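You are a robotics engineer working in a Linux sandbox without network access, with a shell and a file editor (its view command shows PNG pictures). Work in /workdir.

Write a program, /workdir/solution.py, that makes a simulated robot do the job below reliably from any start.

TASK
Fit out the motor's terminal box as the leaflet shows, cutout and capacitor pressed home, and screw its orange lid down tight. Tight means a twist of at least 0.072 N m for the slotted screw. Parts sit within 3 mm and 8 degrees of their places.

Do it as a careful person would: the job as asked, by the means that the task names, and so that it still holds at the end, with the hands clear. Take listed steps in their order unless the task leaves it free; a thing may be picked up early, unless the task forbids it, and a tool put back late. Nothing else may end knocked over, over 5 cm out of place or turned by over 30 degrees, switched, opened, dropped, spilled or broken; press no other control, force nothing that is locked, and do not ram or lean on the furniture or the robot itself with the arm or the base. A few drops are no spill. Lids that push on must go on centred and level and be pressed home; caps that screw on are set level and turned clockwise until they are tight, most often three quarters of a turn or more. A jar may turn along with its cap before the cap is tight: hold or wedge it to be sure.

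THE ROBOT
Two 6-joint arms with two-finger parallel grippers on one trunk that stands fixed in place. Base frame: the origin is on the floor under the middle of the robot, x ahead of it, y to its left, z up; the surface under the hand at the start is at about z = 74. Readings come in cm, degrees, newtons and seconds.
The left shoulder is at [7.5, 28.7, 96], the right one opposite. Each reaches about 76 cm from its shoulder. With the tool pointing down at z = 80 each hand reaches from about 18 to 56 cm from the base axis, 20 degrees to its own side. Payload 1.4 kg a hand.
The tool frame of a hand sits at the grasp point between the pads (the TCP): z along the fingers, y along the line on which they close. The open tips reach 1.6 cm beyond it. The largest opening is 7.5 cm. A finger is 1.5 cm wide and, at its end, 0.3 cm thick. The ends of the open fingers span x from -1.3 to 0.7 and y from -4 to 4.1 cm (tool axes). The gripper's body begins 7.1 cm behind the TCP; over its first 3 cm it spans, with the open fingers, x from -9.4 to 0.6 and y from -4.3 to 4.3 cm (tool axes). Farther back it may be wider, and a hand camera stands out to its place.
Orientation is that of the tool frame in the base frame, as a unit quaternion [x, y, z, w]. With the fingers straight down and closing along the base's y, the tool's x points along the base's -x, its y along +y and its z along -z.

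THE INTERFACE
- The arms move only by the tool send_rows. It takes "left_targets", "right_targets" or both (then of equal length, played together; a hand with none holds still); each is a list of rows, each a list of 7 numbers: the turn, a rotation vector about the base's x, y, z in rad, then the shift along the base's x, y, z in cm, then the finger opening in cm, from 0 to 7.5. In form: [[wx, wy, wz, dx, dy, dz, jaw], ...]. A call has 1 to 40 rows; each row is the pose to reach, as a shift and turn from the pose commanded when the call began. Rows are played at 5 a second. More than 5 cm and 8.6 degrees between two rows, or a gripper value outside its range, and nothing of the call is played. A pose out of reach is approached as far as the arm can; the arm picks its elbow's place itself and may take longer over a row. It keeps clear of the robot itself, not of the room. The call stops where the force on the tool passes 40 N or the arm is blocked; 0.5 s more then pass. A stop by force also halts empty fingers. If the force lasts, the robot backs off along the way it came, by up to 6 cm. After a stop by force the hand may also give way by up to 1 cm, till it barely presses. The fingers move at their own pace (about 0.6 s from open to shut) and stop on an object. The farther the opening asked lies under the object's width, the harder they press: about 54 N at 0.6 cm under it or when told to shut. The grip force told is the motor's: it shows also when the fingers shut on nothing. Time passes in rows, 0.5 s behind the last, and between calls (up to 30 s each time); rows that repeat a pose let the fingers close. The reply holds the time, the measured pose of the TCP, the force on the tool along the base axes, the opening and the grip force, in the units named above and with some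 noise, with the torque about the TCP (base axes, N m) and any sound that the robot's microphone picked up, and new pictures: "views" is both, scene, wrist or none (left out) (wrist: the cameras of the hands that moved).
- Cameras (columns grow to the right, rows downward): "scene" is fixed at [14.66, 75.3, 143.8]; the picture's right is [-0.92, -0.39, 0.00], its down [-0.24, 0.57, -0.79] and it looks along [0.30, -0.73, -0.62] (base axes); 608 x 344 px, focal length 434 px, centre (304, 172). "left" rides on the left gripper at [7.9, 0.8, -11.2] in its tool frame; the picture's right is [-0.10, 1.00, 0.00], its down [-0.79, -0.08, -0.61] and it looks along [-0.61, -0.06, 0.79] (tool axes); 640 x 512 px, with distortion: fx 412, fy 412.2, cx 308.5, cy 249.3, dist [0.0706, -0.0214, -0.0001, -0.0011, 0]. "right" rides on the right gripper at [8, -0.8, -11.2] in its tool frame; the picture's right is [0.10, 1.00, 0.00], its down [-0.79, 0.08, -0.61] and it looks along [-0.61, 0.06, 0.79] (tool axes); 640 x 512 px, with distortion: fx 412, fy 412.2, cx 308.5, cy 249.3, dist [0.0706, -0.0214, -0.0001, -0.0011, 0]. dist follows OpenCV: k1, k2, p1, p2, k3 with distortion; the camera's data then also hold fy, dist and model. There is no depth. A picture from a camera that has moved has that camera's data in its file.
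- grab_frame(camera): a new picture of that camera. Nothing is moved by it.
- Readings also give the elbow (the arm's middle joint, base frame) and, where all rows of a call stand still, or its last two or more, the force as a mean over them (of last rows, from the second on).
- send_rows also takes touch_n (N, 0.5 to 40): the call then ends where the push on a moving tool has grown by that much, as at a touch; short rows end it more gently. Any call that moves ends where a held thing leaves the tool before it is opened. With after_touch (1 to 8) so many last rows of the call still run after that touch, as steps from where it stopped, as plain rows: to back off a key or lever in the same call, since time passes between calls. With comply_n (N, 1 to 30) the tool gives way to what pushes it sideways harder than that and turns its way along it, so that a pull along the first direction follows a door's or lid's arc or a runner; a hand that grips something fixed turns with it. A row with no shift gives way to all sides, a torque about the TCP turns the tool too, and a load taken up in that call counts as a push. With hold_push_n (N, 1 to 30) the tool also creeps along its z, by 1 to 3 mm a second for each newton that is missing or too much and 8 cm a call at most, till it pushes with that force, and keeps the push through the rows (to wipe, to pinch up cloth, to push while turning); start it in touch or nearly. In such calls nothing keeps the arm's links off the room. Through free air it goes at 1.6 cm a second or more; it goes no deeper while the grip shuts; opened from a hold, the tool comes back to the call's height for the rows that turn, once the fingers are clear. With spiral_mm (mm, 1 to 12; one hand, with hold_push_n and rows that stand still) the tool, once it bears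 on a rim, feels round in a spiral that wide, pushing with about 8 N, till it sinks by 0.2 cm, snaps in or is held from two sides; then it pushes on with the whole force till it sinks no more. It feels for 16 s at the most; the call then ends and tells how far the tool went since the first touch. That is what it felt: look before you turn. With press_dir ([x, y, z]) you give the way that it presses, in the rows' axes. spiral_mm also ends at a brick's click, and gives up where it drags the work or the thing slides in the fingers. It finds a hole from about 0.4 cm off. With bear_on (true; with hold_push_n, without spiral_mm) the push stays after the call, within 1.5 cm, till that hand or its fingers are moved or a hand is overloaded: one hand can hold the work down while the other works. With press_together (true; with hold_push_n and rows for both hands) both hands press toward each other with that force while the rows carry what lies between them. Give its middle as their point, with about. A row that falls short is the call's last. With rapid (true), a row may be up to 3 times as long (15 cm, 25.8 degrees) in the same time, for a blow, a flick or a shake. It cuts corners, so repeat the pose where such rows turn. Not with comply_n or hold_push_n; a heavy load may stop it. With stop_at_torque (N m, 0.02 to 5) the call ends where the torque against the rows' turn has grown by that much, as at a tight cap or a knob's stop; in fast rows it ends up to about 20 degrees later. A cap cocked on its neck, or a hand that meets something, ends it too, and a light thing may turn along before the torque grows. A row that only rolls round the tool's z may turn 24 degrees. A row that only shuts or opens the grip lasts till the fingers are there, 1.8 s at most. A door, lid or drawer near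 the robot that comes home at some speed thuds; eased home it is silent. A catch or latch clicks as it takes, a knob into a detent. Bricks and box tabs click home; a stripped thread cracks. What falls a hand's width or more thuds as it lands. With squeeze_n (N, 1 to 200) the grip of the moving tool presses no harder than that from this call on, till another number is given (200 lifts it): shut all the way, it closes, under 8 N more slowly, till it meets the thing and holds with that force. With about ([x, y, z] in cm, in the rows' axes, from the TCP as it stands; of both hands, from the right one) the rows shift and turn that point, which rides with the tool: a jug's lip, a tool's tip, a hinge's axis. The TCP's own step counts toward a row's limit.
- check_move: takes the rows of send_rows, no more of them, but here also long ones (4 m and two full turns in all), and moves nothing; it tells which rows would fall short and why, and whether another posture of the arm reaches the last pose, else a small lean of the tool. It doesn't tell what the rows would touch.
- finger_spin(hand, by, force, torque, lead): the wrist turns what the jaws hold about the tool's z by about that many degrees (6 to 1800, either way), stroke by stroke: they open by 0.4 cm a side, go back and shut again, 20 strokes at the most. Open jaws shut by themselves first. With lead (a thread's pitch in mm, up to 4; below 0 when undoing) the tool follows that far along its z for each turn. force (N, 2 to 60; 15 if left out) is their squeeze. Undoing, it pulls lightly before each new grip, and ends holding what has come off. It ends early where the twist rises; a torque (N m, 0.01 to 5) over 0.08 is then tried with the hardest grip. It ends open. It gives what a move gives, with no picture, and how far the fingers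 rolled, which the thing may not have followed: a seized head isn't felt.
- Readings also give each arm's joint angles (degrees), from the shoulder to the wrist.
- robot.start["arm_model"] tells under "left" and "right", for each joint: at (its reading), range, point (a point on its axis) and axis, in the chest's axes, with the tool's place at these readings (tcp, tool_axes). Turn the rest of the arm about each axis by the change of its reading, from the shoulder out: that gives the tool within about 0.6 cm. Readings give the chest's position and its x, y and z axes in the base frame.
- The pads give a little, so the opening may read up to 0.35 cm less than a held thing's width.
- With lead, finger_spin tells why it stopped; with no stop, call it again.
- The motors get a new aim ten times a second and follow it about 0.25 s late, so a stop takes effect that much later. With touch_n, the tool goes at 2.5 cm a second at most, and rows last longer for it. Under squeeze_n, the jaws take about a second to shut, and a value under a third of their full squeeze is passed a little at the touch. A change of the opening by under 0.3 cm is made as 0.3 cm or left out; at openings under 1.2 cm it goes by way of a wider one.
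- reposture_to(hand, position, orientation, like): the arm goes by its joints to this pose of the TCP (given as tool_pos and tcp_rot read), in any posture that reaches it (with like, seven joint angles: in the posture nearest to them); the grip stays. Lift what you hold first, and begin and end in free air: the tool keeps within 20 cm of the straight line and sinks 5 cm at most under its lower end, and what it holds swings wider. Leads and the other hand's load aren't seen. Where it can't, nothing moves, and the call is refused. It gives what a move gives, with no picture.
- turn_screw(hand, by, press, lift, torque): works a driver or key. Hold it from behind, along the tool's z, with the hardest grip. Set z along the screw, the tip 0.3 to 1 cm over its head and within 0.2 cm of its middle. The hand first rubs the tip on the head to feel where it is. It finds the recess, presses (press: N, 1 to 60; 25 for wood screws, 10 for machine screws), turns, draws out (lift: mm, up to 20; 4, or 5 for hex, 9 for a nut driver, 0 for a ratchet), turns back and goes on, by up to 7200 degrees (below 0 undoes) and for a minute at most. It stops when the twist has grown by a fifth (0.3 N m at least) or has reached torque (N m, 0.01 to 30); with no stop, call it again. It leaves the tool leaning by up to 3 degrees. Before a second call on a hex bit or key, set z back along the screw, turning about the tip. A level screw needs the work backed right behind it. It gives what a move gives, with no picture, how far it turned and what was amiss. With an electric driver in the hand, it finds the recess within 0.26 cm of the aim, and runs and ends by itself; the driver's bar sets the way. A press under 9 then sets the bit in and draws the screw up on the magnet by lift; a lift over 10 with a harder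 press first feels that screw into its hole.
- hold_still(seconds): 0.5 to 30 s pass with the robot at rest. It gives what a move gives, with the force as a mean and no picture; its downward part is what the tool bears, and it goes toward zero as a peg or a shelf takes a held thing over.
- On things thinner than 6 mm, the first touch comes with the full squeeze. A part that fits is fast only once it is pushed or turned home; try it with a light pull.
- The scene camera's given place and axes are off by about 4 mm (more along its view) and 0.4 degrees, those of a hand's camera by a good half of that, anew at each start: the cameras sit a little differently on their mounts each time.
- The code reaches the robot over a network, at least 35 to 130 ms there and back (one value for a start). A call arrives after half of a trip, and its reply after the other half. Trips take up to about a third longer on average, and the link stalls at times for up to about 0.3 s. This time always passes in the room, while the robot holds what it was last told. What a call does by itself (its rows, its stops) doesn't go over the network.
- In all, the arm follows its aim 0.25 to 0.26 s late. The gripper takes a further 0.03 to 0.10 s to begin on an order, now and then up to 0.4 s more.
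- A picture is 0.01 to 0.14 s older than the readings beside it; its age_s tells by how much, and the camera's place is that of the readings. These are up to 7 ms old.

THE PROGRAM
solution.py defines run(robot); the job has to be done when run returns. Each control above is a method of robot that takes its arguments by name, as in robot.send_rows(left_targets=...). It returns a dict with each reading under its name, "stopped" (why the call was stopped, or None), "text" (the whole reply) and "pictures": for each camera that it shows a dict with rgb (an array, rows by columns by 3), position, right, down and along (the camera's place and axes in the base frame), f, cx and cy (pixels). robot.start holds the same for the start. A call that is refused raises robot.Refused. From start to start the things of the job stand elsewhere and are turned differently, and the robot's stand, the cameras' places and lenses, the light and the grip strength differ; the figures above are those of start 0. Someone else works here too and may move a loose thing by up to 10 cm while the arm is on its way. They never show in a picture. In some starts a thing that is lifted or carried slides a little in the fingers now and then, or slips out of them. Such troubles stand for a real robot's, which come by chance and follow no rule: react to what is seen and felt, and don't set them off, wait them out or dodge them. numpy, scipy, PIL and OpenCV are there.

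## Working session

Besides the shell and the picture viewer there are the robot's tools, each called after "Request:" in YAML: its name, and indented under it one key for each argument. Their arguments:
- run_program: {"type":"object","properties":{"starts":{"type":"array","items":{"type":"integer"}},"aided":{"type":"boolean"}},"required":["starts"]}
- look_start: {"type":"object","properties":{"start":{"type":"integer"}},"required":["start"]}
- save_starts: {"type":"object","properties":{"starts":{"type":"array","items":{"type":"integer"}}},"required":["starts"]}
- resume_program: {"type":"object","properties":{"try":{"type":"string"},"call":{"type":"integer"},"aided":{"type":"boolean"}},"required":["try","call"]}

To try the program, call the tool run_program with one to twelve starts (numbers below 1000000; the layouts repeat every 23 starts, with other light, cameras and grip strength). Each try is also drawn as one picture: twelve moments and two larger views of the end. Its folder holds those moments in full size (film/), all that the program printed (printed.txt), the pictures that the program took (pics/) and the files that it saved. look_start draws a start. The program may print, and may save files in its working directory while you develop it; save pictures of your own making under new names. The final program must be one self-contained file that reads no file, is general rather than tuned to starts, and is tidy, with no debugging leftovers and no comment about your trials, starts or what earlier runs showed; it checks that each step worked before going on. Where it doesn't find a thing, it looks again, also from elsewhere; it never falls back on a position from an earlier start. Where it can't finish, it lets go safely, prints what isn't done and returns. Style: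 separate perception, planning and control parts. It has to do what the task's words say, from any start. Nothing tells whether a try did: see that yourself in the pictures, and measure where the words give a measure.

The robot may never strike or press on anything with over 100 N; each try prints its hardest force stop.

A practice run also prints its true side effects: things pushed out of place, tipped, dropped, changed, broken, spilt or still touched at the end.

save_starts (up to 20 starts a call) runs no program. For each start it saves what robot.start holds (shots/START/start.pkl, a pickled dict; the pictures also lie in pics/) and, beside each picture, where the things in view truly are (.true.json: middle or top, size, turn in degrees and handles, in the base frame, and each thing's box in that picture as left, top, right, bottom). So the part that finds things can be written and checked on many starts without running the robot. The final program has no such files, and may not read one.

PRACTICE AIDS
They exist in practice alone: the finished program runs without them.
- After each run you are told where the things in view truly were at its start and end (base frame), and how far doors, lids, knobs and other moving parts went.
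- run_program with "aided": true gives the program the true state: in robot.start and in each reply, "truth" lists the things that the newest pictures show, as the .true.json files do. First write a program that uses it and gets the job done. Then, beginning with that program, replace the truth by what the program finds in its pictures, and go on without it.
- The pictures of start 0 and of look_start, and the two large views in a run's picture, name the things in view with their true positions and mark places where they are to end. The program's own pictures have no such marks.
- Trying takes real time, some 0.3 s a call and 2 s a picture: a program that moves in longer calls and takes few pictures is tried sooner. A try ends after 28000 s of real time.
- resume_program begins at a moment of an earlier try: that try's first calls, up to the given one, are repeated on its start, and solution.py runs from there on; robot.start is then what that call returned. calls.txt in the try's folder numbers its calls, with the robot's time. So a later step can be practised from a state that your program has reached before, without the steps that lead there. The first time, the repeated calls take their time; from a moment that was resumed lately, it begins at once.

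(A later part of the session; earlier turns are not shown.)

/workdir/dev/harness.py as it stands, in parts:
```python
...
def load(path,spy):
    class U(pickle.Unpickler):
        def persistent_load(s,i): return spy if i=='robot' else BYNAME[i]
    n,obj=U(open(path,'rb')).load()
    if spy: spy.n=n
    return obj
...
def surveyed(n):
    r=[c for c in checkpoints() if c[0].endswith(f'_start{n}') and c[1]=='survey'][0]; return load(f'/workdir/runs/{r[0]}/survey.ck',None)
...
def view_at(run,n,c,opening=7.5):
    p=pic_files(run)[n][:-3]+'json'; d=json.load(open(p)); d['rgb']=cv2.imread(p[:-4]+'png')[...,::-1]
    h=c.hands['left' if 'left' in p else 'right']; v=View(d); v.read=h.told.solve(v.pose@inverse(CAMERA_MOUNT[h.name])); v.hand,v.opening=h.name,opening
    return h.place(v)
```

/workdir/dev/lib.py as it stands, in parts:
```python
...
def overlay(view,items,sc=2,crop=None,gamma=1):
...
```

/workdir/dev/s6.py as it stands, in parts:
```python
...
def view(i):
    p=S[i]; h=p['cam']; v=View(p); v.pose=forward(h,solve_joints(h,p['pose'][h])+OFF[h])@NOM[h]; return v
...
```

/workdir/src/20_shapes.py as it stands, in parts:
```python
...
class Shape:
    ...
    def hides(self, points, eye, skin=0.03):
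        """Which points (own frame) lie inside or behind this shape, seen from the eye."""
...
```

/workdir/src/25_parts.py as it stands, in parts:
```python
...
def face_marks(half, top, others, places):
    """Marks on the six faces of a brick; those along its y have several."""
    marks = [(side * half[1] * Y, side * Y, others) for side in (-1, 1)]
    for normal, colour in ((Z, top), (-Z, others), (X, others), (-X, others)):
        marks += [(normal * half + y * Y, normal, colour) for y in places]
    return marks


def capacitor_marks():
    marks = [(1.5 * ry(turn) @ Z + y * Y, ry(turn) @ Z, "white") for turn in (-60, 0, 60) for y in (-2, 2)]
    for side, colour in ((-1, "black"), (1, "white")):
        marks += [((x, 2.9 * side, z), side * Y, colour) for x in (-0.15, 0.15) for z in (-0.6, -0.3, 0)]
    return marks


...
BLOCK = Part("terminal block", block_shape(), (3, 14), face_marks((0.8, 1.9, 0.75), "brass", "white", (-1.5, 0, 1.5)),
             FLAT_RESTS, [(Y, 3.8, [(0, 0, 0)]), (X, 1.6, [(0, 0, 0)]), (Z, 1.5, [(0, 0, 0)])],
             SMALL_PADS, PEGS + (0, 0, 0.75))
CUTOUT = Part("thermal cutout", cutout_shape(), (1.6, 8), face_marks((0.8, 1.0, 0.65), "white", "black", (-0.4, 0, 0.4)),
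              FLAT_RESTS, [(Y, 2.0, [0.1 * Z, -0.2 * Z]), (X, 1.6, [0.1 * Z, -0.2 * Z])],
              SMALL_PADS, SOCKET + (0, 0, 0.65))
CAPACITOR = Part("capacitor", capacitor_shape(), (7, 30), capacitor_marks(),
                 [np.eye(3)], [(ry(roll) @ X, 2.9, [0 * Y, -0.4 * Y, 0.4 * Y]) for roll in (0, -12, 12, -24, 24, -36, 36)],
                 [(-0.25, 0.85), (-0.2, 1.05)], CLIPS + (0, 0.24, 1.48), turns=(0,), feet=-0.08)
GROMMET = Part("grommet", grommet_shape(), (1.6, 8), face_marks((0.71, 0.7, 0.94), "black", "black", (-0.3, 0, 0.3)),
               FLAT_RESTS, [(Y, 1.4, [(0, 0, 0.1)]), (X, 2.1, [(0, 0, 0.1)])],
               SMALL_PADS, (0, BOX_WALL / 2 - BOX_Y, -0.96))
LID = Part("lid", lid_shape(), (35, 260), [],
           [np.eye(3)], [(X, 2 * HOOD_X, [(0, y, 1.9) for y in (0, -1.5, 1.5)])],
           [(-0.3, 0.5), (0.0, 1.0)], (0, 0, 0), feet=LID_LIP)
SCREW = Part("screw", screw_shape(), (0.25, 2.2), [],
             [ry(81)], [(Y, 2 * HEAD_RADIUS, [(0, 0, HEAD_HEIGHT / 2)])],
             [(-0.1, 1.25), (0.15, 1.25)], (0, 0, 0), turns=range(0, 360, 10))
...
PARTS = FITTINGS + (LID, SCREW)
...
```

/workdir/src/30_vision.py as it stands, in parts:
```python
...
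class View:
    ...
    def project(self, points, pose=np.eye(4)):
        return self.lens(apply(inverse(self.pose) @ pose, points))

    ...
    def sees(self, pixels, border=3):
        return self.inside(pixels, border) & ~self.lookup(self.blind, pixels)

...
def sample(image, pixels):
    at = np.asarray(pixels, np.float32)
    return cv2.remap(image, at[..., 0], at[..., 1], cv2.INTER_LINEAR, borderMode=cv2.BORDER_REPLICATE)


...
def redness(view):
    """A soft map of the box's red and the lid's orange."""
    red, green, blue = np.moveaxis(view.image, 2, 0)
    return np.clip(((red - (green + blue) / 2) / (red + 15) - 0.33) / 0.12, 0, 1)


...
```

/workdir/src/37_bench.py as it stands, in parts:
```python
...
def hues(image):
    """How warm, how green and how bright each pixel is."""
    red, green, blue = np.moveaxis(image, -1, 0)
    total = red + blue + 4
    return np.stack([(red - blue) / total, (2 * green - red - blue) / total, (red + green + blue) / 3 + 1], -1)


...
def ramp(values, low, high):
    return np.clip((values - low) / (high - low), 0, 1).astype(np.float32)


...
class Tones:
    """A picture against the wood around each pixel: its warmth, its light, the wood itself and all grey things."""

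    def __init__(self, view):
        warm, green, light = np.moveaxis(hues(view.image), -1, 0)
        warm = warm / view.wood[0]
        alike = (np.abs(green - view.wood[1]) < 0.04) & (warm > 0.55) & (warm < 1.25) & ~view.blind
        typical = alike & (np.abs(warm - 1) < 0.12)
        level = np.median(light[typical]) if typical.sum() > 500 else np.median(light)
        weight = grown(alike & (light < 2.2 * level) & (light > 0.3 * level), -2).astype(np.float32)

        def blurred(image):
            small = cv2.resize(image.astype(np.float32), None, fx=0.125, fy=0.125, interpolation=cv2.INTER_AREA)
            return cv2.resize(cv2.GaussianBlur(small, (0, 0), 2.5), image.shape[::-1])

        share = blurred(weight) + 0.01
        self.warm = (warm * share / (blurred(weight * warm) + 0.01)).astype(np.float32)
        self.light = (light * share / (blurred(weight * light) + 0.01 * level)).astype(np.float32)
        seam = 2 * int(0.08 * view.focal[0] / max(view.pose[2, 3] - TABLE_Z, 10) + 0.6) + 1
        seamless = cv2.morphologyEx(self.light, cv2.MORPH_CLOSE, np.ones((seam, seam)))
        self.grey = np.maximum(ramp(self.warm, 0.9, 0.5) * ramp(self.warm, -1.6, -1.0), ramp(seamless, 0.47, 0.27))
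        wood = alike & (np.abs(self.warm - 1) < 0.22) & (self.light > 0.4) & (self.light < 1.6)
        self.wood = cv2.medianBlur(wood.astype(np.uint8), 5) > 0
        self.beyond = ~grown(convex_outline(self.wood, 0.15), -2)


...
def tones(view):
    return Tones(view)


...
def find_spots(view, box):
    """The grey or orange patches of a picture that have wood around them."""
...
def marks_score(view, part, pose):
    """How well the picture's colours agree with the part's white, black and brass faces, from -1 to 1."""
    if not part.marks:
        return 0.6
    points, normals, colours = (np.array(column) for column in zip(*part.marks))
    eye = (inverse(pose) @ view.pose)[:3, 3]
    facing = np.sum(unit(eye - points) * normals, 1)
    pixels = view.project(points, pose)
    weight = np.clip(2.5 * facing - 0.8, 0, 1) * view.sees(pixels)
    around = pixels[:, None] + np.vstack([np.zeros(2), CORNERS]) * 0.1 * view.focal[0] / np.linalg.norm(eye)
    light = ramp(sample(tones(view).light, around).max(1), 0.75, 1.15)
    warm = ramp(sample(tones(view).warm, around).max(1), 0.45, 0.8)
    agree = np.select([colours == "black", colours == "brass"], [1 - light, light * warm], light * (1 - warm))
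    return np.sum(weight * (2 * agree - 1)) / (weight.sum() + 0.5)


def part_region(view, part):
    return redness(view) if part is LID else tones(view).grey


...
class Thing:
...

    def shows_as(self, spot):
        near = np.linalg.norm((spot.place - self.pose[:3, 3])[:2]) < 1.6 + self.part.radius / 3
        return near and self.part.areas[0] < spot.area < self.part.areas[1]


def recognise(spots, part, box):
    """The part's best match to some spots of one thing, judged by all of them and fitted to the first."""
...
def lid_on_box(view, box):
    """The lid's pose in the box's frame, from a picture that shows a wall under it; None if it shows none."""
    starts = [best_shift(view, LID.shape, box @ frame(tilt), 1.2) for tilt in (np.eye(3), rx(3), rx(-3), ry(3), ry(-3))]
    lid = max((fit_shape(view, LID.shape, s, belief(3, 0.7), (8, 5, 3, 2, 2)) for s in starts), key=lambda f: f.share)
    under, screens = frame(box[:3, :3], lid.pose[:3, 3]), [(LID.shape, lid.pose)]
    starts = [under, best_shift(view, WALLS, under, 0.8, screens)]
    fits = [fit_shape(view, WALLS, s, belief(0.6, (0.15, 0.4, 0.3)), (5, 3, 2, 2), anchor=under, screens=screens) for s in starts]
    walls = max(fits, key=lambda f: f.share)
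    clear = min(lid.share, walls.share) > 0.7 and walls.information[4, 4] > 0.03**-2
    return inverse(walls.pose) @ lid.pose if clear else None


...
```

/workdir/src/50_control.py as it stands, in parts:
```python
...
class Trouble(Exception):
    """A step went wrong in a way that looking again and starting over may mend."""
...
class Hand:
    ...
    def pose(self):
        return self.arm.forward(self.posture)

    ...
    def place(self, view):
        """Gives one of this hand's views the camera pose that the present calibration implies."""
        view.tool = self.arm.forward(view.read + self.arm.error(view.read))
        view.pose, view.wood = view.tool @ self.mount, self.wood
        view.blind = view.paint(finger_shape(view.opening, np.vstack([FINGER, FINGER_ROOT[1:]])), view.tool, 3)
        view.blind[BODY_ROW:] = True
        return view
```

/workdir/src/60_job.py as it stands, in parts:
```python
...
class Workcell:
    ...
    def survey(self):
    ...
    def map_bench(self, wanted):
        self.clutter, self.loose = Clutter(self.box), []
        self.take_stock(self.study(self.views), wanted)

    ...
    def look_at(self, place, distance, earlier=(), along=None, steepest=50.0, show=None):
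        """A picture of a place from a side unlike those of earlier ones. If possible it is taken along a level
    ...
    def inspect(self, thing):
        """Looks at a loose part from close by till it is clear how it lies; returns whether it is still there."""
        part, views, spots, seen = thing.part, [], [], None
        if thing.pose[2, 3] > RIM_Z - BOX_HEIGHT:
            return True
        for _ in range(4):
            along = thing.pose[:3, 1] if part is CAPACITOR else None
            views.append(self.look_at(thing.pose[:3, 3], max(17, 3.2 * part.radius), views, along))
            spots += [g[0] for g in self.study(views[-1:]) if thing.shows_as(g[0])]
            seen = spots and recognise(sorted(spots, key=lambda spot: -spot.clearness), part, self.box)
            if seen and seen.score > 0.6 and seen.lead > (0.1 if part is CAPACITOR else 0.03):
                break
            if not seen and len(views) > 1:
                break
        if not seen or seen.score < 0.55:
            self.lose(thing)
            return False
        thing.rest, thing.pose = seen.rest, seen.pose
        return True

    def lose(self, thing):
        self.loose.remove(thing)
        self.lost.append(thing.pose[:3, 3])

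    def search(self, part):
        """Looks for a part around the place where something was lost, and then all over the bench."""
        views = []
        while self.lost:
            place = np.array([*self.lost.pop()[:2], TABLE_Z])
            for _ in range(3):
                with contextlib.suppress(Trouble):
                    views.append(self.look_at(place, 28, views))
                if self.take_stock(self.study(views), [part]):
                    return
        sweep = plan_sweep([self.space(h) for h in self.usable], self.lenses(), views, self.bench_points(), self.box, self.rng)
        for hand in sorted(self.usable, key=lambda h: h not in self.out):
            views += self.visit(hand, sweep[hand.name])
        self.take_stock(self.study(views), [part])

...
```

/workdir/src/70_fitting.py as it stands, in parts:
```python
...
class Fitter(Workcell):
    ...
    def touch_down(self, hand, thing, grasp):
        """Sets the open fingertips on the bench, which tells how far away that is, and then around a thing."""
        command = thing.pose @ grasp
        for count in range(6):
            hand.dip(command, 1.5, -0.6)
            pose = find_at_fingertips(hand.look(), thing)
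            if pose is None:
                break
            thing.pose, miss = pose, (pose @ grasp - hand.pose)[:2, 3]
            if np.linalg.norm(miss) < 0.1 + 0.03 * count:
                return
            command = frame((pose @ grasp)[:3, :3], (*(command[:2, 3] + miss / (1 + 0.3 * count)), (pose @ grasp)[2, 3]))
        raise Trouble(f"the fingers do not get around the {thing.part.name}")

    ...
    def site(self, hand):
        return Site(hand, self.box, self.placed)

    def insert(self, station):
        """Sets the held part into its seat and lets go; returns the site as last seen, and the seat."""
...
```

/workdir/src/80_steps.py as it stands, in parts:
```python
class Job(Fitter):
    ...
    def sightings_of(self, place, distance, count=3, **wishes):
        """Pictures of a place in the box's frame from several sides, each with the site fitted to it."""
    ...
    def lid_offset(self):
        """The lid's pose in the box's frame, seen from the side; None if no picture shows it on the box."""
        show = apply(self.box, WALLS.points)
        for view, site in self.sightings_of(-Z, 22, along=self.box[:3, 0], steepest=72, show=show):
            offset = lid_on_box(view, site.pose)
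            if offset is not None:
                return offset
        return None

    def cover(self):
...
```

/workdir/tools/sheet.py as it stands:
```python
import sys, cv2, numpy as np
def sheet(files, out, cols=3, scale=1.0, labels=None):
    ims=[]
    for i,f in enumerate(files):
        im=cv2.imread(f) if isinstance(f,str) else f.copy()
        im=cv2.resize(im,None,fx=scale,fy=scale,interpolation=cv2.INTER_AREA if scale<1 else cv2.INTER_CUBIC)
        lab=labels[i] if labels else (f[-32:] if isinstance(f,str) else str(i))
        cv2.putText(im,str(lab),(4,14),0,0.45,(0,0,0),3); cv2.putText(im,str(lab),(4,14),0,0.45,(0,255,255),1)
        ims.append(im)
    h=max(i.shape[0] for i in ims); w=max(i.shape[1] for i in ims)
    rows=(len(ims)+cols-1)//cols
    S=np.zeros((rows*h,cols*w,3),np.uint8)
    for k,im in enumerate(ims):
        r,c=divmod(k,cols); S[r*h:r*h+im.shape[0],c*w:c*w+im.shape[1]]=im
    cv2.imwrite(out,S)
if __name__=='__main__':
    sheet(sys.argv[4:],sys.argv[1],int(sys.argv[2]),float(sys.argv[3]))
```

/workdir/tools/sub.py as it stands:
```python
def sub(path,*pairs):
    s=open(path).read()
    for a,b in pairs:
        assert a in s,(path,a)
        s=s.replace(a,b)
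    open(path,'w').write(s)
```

```bash
cd /workdir; python - <<'EOF'
import sys; sys.path.insert(0,'tools')
from sub import sub
sub('src/37_bench.py',("min(lid.share, walls.share) > 0.7 and","min(lid.share, walls.share) > 0.78 and"))
sub('src/80_steps.py',("""        for view, site in self.sightings_of(-Z, 22, along=self.box[:3, 0], steepest=72, show=show):
            offset = lid_on_box(view, site.pose)
            if offset is not None:
                return offset
        return None
""","""        views = []
        for _ in range(4):
            views.append(self.look_at(self.box[:3, 3] - Z, 22, views, self.box[:3, 0], 72, apply(self.box, WALLS.points)))
            offset = lid_on_box(views[-1], self.box)
            if offset is not None:
                return offset
        return None
"""),("""        show = apply(self.box, WALLS.points)
""",""))
sub('src/70_fitting.py',("""        if pose is None:
            raise Trouble(f"the {part.name} is no longer where it was")
""","""        if pose is None:
            if thing.on_box():
                self.lose(thing)
            raise Trouble(f"the {part.name} is no longer where it was")
"""))
sub('src/60_job.py',("""        if thing.pose[2, 3] > RIM_Z - BOX_HEIGHT:
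""","""        if thing.on_box():
"""))
sub('src/37_bench.py',("""    def shows_as(self, spot):""","""    def on_box(self):
        return self.pose[2, 3] > RIM_Z - BOX_HEIGHT

    def shows_as(self, spot):"""))
EOF
grep -n "PLAN\|LOST\|stock\|TROUBLE\|put down" runs/060_start13/log.txt | cut -c1-220 | head -30; grep grab runs/060_start13/calls.txt | awk '{print $1}' | tr '\n' ' '
```

```text
2:[67 t=140] stock [('utout', [41.0, 1.0]), ('screw', [36.0, 5.0]), ('screw', [36.0, -2.0]), ('screw', [61.0, -19.0]), ('ommet', [30.0, 31.0]), ('screw', [37.0, -18.0]), ('block', [60.0, 14.0]), ('lid', [54.0, -29.0]), (
5:[69 t=156] PLAN terminal block [60.23 14.21] rest 0 score 0.89 left stop [36.49 16.  ] lean -20 cost 6.3 ASKEW tilt -1 yaw -24 o 3.4 true ([60.3, 14.1, 74.7], 0, -160.0)
8:[87 t=186] put down [36.56 15.85]
9:[90 t=193] PLAN terminal block [36.45 15.72] rest 0 score 1.00 left final lean -15 cost 7.4  true ([36.6, 16.0, 74.7], 0, 149.0)
23:[124 t=241] LOST thermal cutout [40.63  1.25] ([38.1, 9.9, 74.8], 90, -101.0)
24:[126 t=244] stock [('utout', [38.0, 10.0])]
25:[138 t=273] PLAN thermal cutout [38.29 10.25] rest 1 score 0.92 right stop [ 30.49 -34.  ] lean 40 cost 17.6  true ([38.1, 9.9, 74.8], 90, -101.0)
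28:[156 t=314] put down [ 30.48 -33.97]
29:[166 t=337] PLAN thermal cutout [ 30.14 -34.3 ] rest 3 score 1.00 right stop [ 30.49 -34.  ] lean 9 cost 2.8 ASKEW tilt -8 yaw 2 o 3.2 true ([30.5, -33.8, 74.9], 180, 150.0)
32:[181 t=373] put down [ 30.55 -33.95]
33:[190 t=392] PLAN thermal cutout [ 30.33 -33.74] rest 2 score 1.00 right stop [ 30.49 -26.  ] lean 5 cost 20.0  true ([30.6, -33.8, 74.9], 180, 92.0)
36:[208 t=426] put down [ 30.53 -26.03]
37:[221 t=459] PLAN thermal cutout [ 30.42 -26.39] rest 3 score 1.00 right stop [ 30.49 -10.  ] lean 12 cost 2.8 ASKEW tilt 8 yaw 2 o 3.2 true []
40:[242 t=520] put down [30.51 -9.93]
41:[255 t=555] PLAN thermal cutout [30.44 -9.82] rest 2 score 1.00 right stop [ 30.49 -26.  ] lean 5 cost 20.0  true []
43:[266 t=585] TROUBLE the fingers did not close on the thermal cutout as they should
45:[280 t=620] PLAN thermal cutout [30.59 -9.84] rest 2 score 1.00 right stop [ 30.49 -26.  ] lean 5 cost 20.0  true ([30.5, -10.2, 74.9], 180, -60.0)
47:[292 t=656] TROUBLE the fingers did not close on the thermal cutout as they should
49:[304 t=684] PLAN thermal cutout [ 30.61 -10.2 ] rest 2 score 1.00 right stop [ 30.49 -26.  ] lean 5 cost 20.0  true []
51:[313 t=704] TROUBLE the fingers did not close on the thermal cutout as they should
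53:[319 t=713] PLAN thermal cutout [ 30.42 -10.24] rest 2 score 1.00 right stop [ 30.49 -26.  ] lean 5 cost 20.0  true ([30.7, -10.5, 74.9], 180, -60.0)
55:[329 t=731] TROUBLE the fingers did not close on the thermal cutout as they should
57:[336 t=745] PLAN thermal cutout [ 30.92 -10.31] rest 2 score 1.00 right stop [ 30.49 -26.  ] lean 5 cost 20.0  true ([30.8, -10.6, 74.9], 180, -60.0)
59:[344 t=762] TROUBLE the fingers did not close on the thermal cutout as they should
61:[348 t=768] PLAN thermal cutout [ 30.63 -10.43] rest 1 score 1.00 right stop [ 30.49 -34.  ] lean 40 cost 17.6  true []
63:[351 t=791] TROUBLE the thermal cutout is no longer where it was
65:[362 t=811] PLAN thermal cutout [ 30.97 -10.63] rest 2 score 1.00 right stop [ 30.49 -26.  ] lean 5 cost 20.0  true []
67:[371 t=828] TROUBLE the fingers did not close on the thermal cutout as they should
69:[382 t=853] PLAN thermal cutout [ 30.81 -10.63] rest 2 score 1.00 right stop [ 30.49 -26.  ] lean 5 cost 20.0  true ([30.9, -10.8, 74.9], 180, -61.0)
71:[390 t=872] TROUBLE the fingers did not close on the thermal cutout as they should
3 5 7 9 12 14 19 21 23 25 28 30 32 34 37 39 41 44 46 49 52 54 57 59 62 65 67 69 72 82 90 93 101 104 106 108 110 112 120 122 124 126 128 130 132 138 140 147 151 159 161 163 166 168 176 183 185 187 190 193 200 203 210 212 218 221 227 237 244 247 250 255 260 270 272 275 280 285 296 299 301 304 307 317 319 322 333 336 338 348 351 355 357 360 362 364 375 377 379 382 384 
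```

```bash
cd /workdir/dev; cat > t5.py <<'EOF'
from tracer import *
from sheet import sheet
run='060_start13'; c=load(f'/workdir/runs/{run}/survey.ck',None)
P={**{n:(38.1,9.9) for n in (126,128,130,132,138,140)},**{n:(30.5,-33.8) for n in (159,161,163,166,183,185,187,190)},**{n:(30.5,-10.2) for n in (244,247,250,255)}}
ims=[]
for n,p in P.items():
    v=view_at(run,n,c); q=np.array([*p,74.8]); d=np.linalg.norm(q-v.pose[:3,3]); w=int(412*4.5/d)
    im=overlay(v,[],4,(*v.project(q[None])[0],w,w),.7); im=cv2.resize(im,(280,280)); cv2.putText(im,f'{n} {d:.0f}',(3,14),0,.5,(0,255,255)); ims.append(im)
cv2.imwrite('../tmp/c.jpg',np.vstack([np.hstack(ims[k:k+6]) for k in (0,6,12)]))
EOF
python t5.py
```

```text
(no output)
```

View /workdir/tmp/c.jpg

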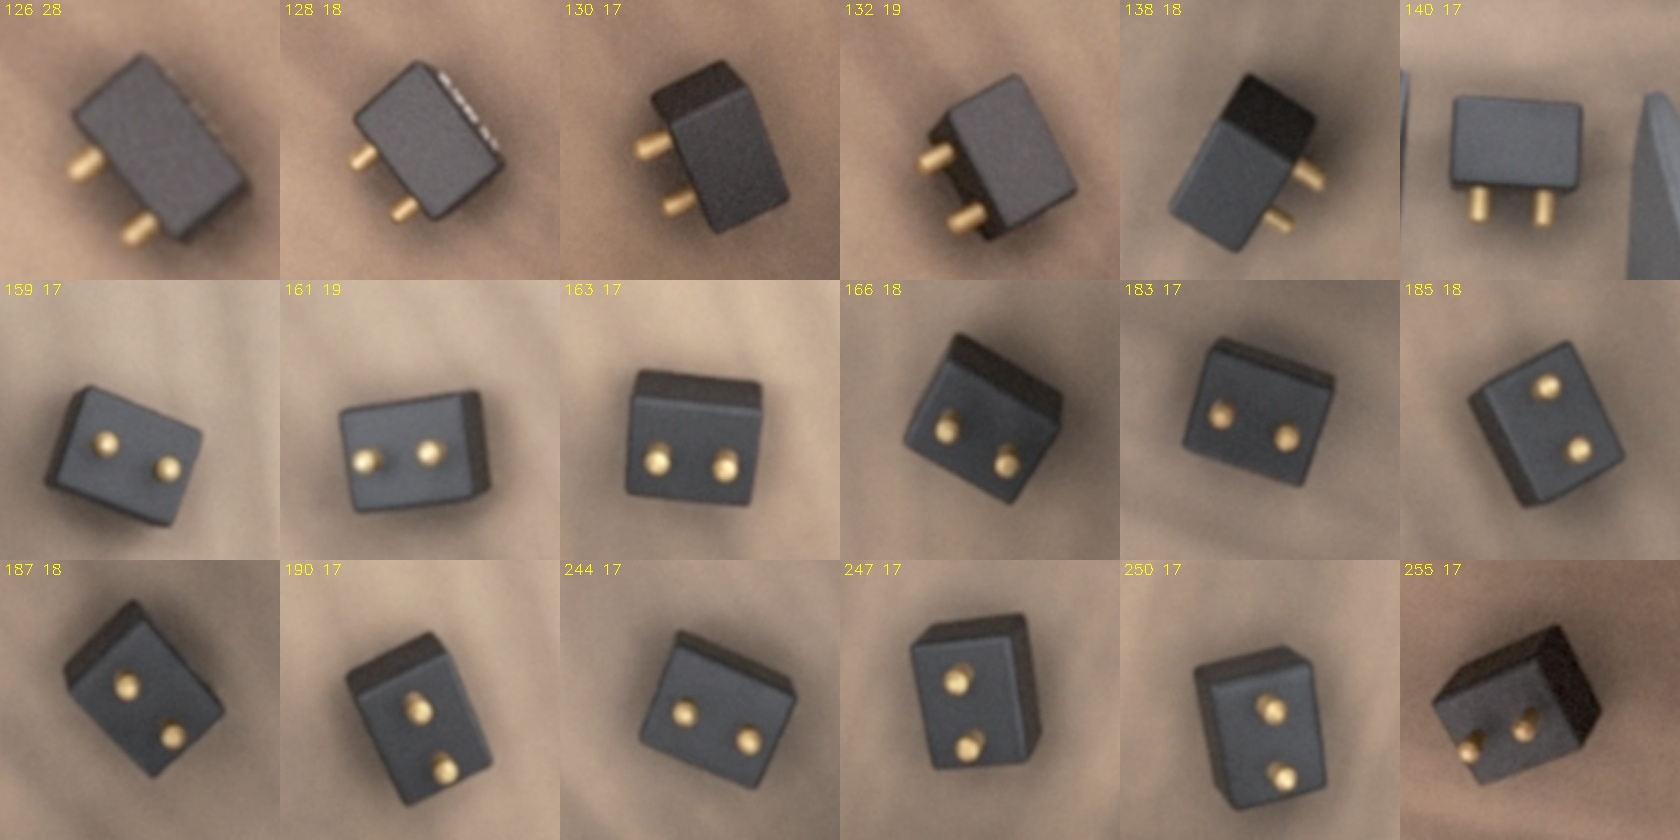

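```bash
cd /workdir/dev; cat > t6.py <<'EOF'
from tracer import *
run='060_start13'; c=load(f'/workdir/runs/{run}/survey.ck',None)
P={**{n:(38.1,9.9) for n in (126,128,130,138)},**{n:(30.5,-33.8) for n in (159,183)},**{n:(30.5,-10.2) for n in (247,255)}}
rows=[]
for n,p in P.items():
    v=view_at(run,n,c); q=np.array([*p,74.8]); d=np.linalg.norm(q-v.pose[:3,3]); w=int(412*4.5/d/2)
    u,vv=v.project(q[None])[0].astype(int); warm,green,light=np.moveaxis(hues(v.image),-1,0); t=tones(v)
    cr=lambda m:cv2.resize(m[vv-w:vv+w,u-w:u+w].astype(np.float32),(200,200))
    g=np.clip((cr(green)-v.wood[1])/.1*128+64,0,255); wm=np.clip(cr(t.warm)*100,0,255); li=np.clip(cr(t.light)*100,0,255)
    rows.append(np.vstack([g,wm,li]))
cv2.imwrite('../tmp/c.jpg',np.hstack(rows))
EOF
python t6.py
```

```text
[ WARN:0@1.142] global loadsave.cpp:1063 imwrite_ Unsupported depth image for selected encoder is fallbacked to CV_8U.
```

View /workdir/tmp/c.jpg

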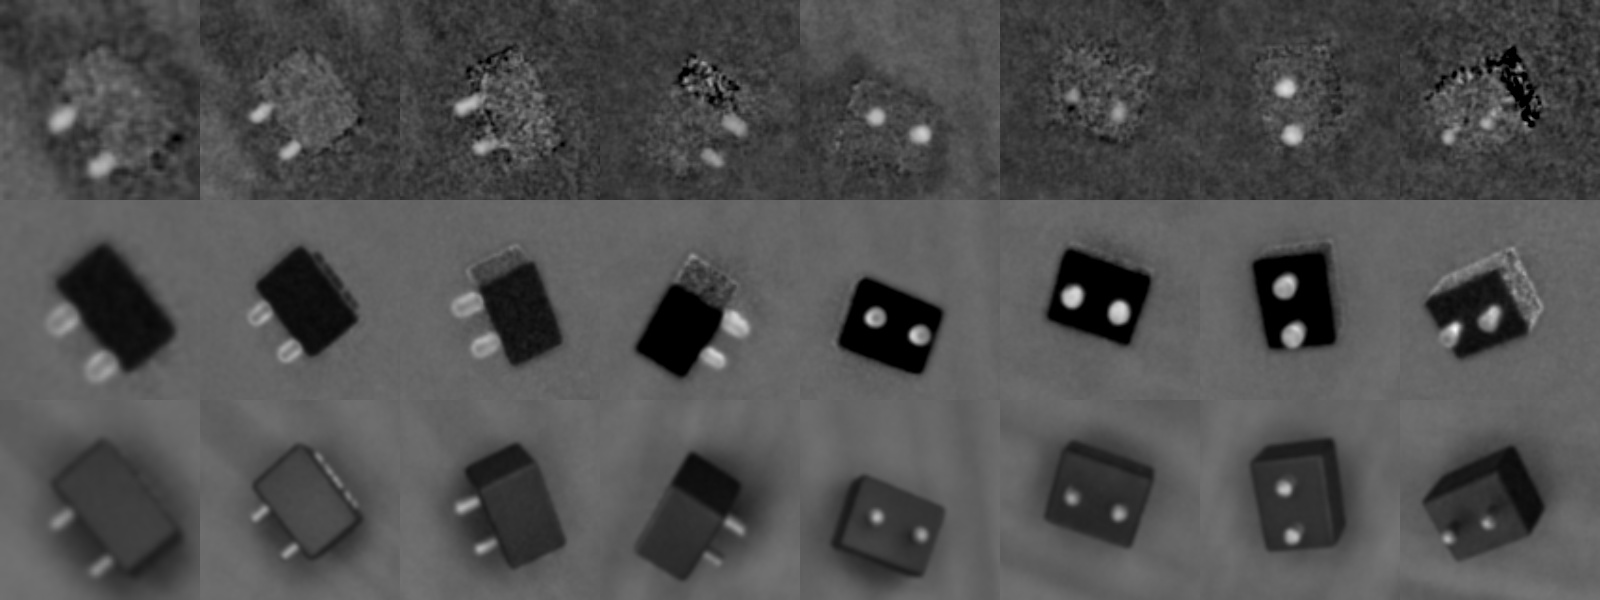

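```bash
cd /workdir; python - <<'EOF'
import sys; sys.path.insert(0,'tools')
from sub import sub
sub('src/37_bench.py',("""        wood = alike & (np.abs(self.warm - 1) < 0.22)""","""        self.brass = ramp(self.warm, 1.1, 1.35) * ramp(self.light, 0.35, 0.6)
        wood = alike & (np.abs(self.warm - 1) < 0.22)"""),
("""its warmth, its light, the wood itself and all grey things.""","""its warmth, its light, and maps of grey, brass and wood."""),
("""    weight = np.clip(2.5 * facing - 0.8, 0, 1) * view.sees(pixels)
""","""    weight = np.clip(2.5 * facing - 0.8, 0, 1) * view.sees(pixels) * ~part.shape.hides(points, eye, 0.06)
"""),
("""    agree = np.select([colours == "black", colours == "brass"], [1 - light, light * warm], light * (1 - warm))
""","""    brass = sample(tones(view).brass, around).max(1)
    shades = {"white": light * (1 - warm), "black": (1 - light) * (1 - brass), "brass": np.maximum(brass, light * warm)}
    agree = np.select([colours == name for name in shades], list(shades.values()))
"""),
("""    return redness(view) if part is LID else tones(view).grey
""","""    if part is LID:
        return redness(view)
    return np.maximum(tones(view).grey, tones(view).brass) if part is CUTOUT else tones(view).grey
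"""))
sub('src/25_parts.py',("""def capacitor_marks():""","""def cutout_marks():
    pins = [((0, y, -1.05) + 0.145 * normal, normal, "brass") for y in (-0.5, 0.5) for normal in (X, -X, Y, -Y, -Z)]
    return face_marks((0.8, 1.0, 0.65), "white", "black", (-0.4, 0, 0.4)) + pins


def capacitor_marks():"""),
("""(1.6, 8), face_marks((0.8, 1.0, 0.65), "white", "black", (-0.4, 0, 0.4)),""","""(1.6, 8), cutout_marks(),"""))
sub('src/25_parts.py',("""    pins = [((0, y, -1.05) + 0.145 * normal, normal, "brass") for y in (-0.5, 0.5) for normal in (X, -X, Y, -Y, -Z)]""",
"""    pins = [((0, y, -1.08) + 0.17 * normal, normal, "brass") for y in (-0.5, 0.5) for normal in (X, -X, Y, -Y, -Z)]"""))
EOF
cd dev; cat > t6.py <<'EOF'
from tracer import *
run='060_start13'; c=load(f'/workdir/runs/{run}/survey.ck',None)
P={**{n:(38.1,9.9) for n in (126,128,130,132,138,140)},**{n:(30.5,-33.8) for n in (159,161,163,166,183,185,187,190)},**{n:(30.5,-10.2) for n in (244,247,250,255)}}
for n,p in P.items():
    v=view_at(run,n,c); sp=[s for s in find_spots(v,c.box) if np.linalg.norm(s.place[:2]-p)<2.5]
    if not sp: print(n,'no spot'); continue
    t=recognise(sp[:1],CUTOUT,c.box); print(n,t.rest,f'{t.score:.2f} {t.lead:.2f}',t.pose[:3,2],t.pose[:2,3])
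for n in (0,1,2,3,4,5,6,7,8,9,10,11,12,13,14,15,16,17,18,19,20,21,22):
    c=surveyed(n); old=[(t.part.name[-5:],t.rest,round(t.score,2),round(t.lead,2)) for t in c.loose if t.part in (CUTOUT,GROMMET,BLOCK,CAPACITOR)]
    c.map_bench(list(PARTS)+[SCREW]*3)
    print(n,sorted(old),'\n ',sorted((t.part.name[-5:],t.rest,round(t.score,2),round(t.lead,2)) for t in c.loose if t.part in (CUTOUT,GROMMET,BLOCK,CAPACITOR)))
EOF
python t6.py 2>&1 | sed 's/np.float64//g; s/[(),]//g' | tr -d "'"
```

```text
126 1 1.00 0.18 [ 0.98 -0.18  0.  ] [38.27  9.56]
128 1 1.03 0.22 [ 0.98 -0.19  0.  ] [38.22  9.73]
130 1 1.03 0.23 [ 0.98 -0.18  0.  ] [38.32  9.63]
132 1 1.03 0.19 [ 0.98 -0.19  0.  ] [38.08  9.46]
138 1 1.08 0.09 [ 0.98 -0.21  0.  ] [38.29 10.24]
140 1 1.03 0.22 [ 0.98 -0.19  0.  ] [38.06 10.36]
159 3 0.89 0.13 [ 0. -0. -1.] [ 30.14 -34.3 ]
161 3 0.87 0.20 [ 0. -0. -1.] [ 30.14 -34.03]
163 3 0.83 0.08 [ 0. -0. -1.] [ 30.26 -34.  ]
166 3 0.87 0.08 [ 0. -0. -1.] [ 30.47 -33.78]
183 3 0.82 0.15 [ 0. -0. -1.] [ 30.39 -33.87]
185 3 0.84 0.16 [ 0. -0. -1.] [ 30.49 -33.69]
187 3 0.91 0.11 [ 0. -0. -1.] [ 30.4  -33.85]
190 3 0.90 0.08 [ 0. -0. -1.] [ 30.35 -34.1 ]
244 3 0.84 0.12 [ 0. -0. -1.] [30.38 -9.94]
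247 3 0.87 0.14 [ 0. -0. -1.] [ 30.42 -10.15]
250 3 0.88 0.15 [ 0. -0. -1.] [30.33 -9.8 ]
255 3 1.00 0.14 [ 0. -0. -1.] [ 30.69 -10.61]
0 [block 0 0.89 0.14 citor 0 1.05 0.0 ommet 0 0.98 0.03 utout 1 0.83 0.0] 
  [block 0 0.89 0.14 citor 0 1.05 0.0 ommet 0 0.97 0.04 utout 1 0.82 0.13]
1 [block 0 1.05 0.38 citor 0 1.14 0.05 ommet 0 1.04 0.04 utout 0 1.04 0.24] 
  [block 0 1.05 0.38 citor 0 1.14 0.05 ommet 0 1.04 0.04 utout 0 1.04 0.24]
2 [block 0 0.73 0.12 citor 0 0.88 0.08 ommet 0 1.01 0.04 utout 0 1.03 0.2] 
  [block 0 0.73 0.12 citor 0 0.87 0.08 ommet 0 1.01 0.04 utout 0 1.03 0.2]
3 [block 0 0.96 0.33 citor 0 1.09 0.07 ommet 0 0.98 0.03 utout 0 0.99 0.21] 
  [block 0 0.96 0.33 citor 0 1.09 0.07 ommet 0 0.98 0.04 utout 0 0.99 0.23]
4 [block 0 0.95 0.28 citor 0 0.91 0.0 ommet 0 0.99 0.03 utout 0 1.0 0.19] 
  [block 0 0.95 0.28 citor 0 0.91 0.0 ommet 0 0.98 0.04 utout 0 0.99 0.19]
5 [block 0 1.03 0.38 citor 0 1.07 0.17 ommet 0 1.0 0.04 utout 0 1.0 0.15] 
  [block 0 1.03 0.38 citor 0 1.07 0.17 ommet 0 0.99 0.04 utout 0 0.99 0.16]
6 [block 0 0.96 0.36 citor 0 1.12 0.13 ommet 0 1.01 0.04 utout 0 0.99 0.14] 
  [block 0 0.96 0.36 citor 0 1.12 0.13 ommet 0 1.0 0.04 utout 0 0.97 0.16]
7 [block 0 1.02 0.35 citor 0 1.07 0.0 utout 0 1.03 0.26] 
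  [block 0 1.02 0.35 citor 0 1.07 0.0 utout 0 1.03 0.27]
8 [block 0 1.02 0.35 citor 0 1.09 0.04 ommet 0 0.88 0.03 utout 0 0.98 0.21] 
  [block 0 1.02 0.35 citor 0 1.09 0.04 ommet 0 0.88 0.04 utout 0 0.98 0.22]
9 [block 0 1.02 0.41 citor 0 0.92 0.04 ommet 0 1.0 0.02 utout 0 0.99 0.25] 
  [block 0 1.02 0.41 citor 0 0.92 0.04 ommet 0 1.0 0.04 utout 0 0.99 0.24]
10 [block 0 1.03 0.41 citor 0 1.15 0.04 ommet 0 1.0 0.04 utout 0 0.93 0.21] 
  [block 0 1.03 0.41 citor 0 1.15 0.04 ommet 0 1.0 0.04 utout 0 0.92 0.2]
11 [block 0 1.03 0.44 citor 0 1.07 0.15 ommet 0 1.04 0.04 utout 0 0.99 0.17] 
  [block 0 1.03 0.44 citor 0 1.05 0.14 ommet 0 1.04 0.04 utout 0 0.86 0.15]
12 [block 0 0.81 0.0 citor 0 1.07 0.05 ommet 0 0.98 0.04 utout 0 0.98 0.21] 
  [block 0 0.81 0.0 citor 0 1.07 0.05 ommet 0 0.98 0.04 utout 0 0.95 0.21]
13 [block 0 0.89 0.15 citor 0 1.0 0.03 ommet 0 0.84 0.02 utout 0 1.02 0.27] 
  [block 0 0.89 0.15 citor 0 1.0 0.03 ommet 0 0.81 0.02 utout 0 1.02 0.27]
14 [block 0 0.98 0.41 citor 0 1.07 0.03 ommet 0 0.95 0.02 utout 0 1.0 0.18] 
  [block 0 0.98 0.41 citor 0 1.07 0.03 ommet 0 0.94 0.04 utout 0 1.0 0.18]
15 [block 0 0.93 0.28 citor 0 1.03 0.02 ommet 0 1.01 0.04 utout 0 0.96 0.12] 
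  [block 0 0.93 0.28 citor 0 1.03 0.02 ommet 0 1.01 0.04 utout 0 0.89 0.09]
16 [block 0 1.02 0.38 citor 0 1.11 0.02 ommet 0 1.0 0.02 utout 0 1.0 0.24] 
  [block 0 1.02 0.38 citor 0 1.11 0.02 ommet 0 1.0 0.04 utout 0 1.0 0.24]
17 [block 0 0.9 0.17 citor 0 0.92 0.0 ommet 0 1.01 0.03 utout 0 1.05 0.22] 
  [block 0 0.9 0.17 citor 0 0.92 0.0 ommet 0 1.0 0.04 utout 0 1.01 0.18]
18 [block 0 0.87 0.32 citor 0 1.13 0.06 ommet 0 1.02 0.04 utout 0 0.98 0.23] 
  [block 0 0.87 0.32 citor 0 1.13 0.06 ommet 0 1.02 0.04 utout 0 0.98 0.23]
19 [block 0 0.95 0.26 citor 0 1.13 0.05 ommet 0 1.04 0.04 utout 0 0.71 0.16] 
  [block 0 0.95 0.26 citor 0 1.13 0.05 ommet 0 1.04 0.04 utout 0 0.69 0.14]
20 [block 0 0.95 0.3 citor 0 0.74 0.01 ommet 0 0.95 0.02 utout 0 0.99 0.24] 
  [block 0 0.95 0.3 citor 0 0.74 0.01 ommet 0 0.95 0.04 utout 0 0.96 0.24]
21 [block 0 1.03 0.26 citor 0 1.08 0.0 ommet 0 0.71 0.04 utout 0 0.99 0.28] 
  [block 0 1.03 0.26 citor 0 1.08 0.0 ommet 0 0.7 0.04 utout 0 0.99 0.28]
22 [block 0 0.96 0.22 citor 0 1.05 0.04 ommet 0 0.87 0.02 utout 0 0.91 0.19] 
  [block 0 0.96 0.22 citor 0 1.05 0.04 ommet 0 0.86 0.04 utout 0 0.91 0.18]
```

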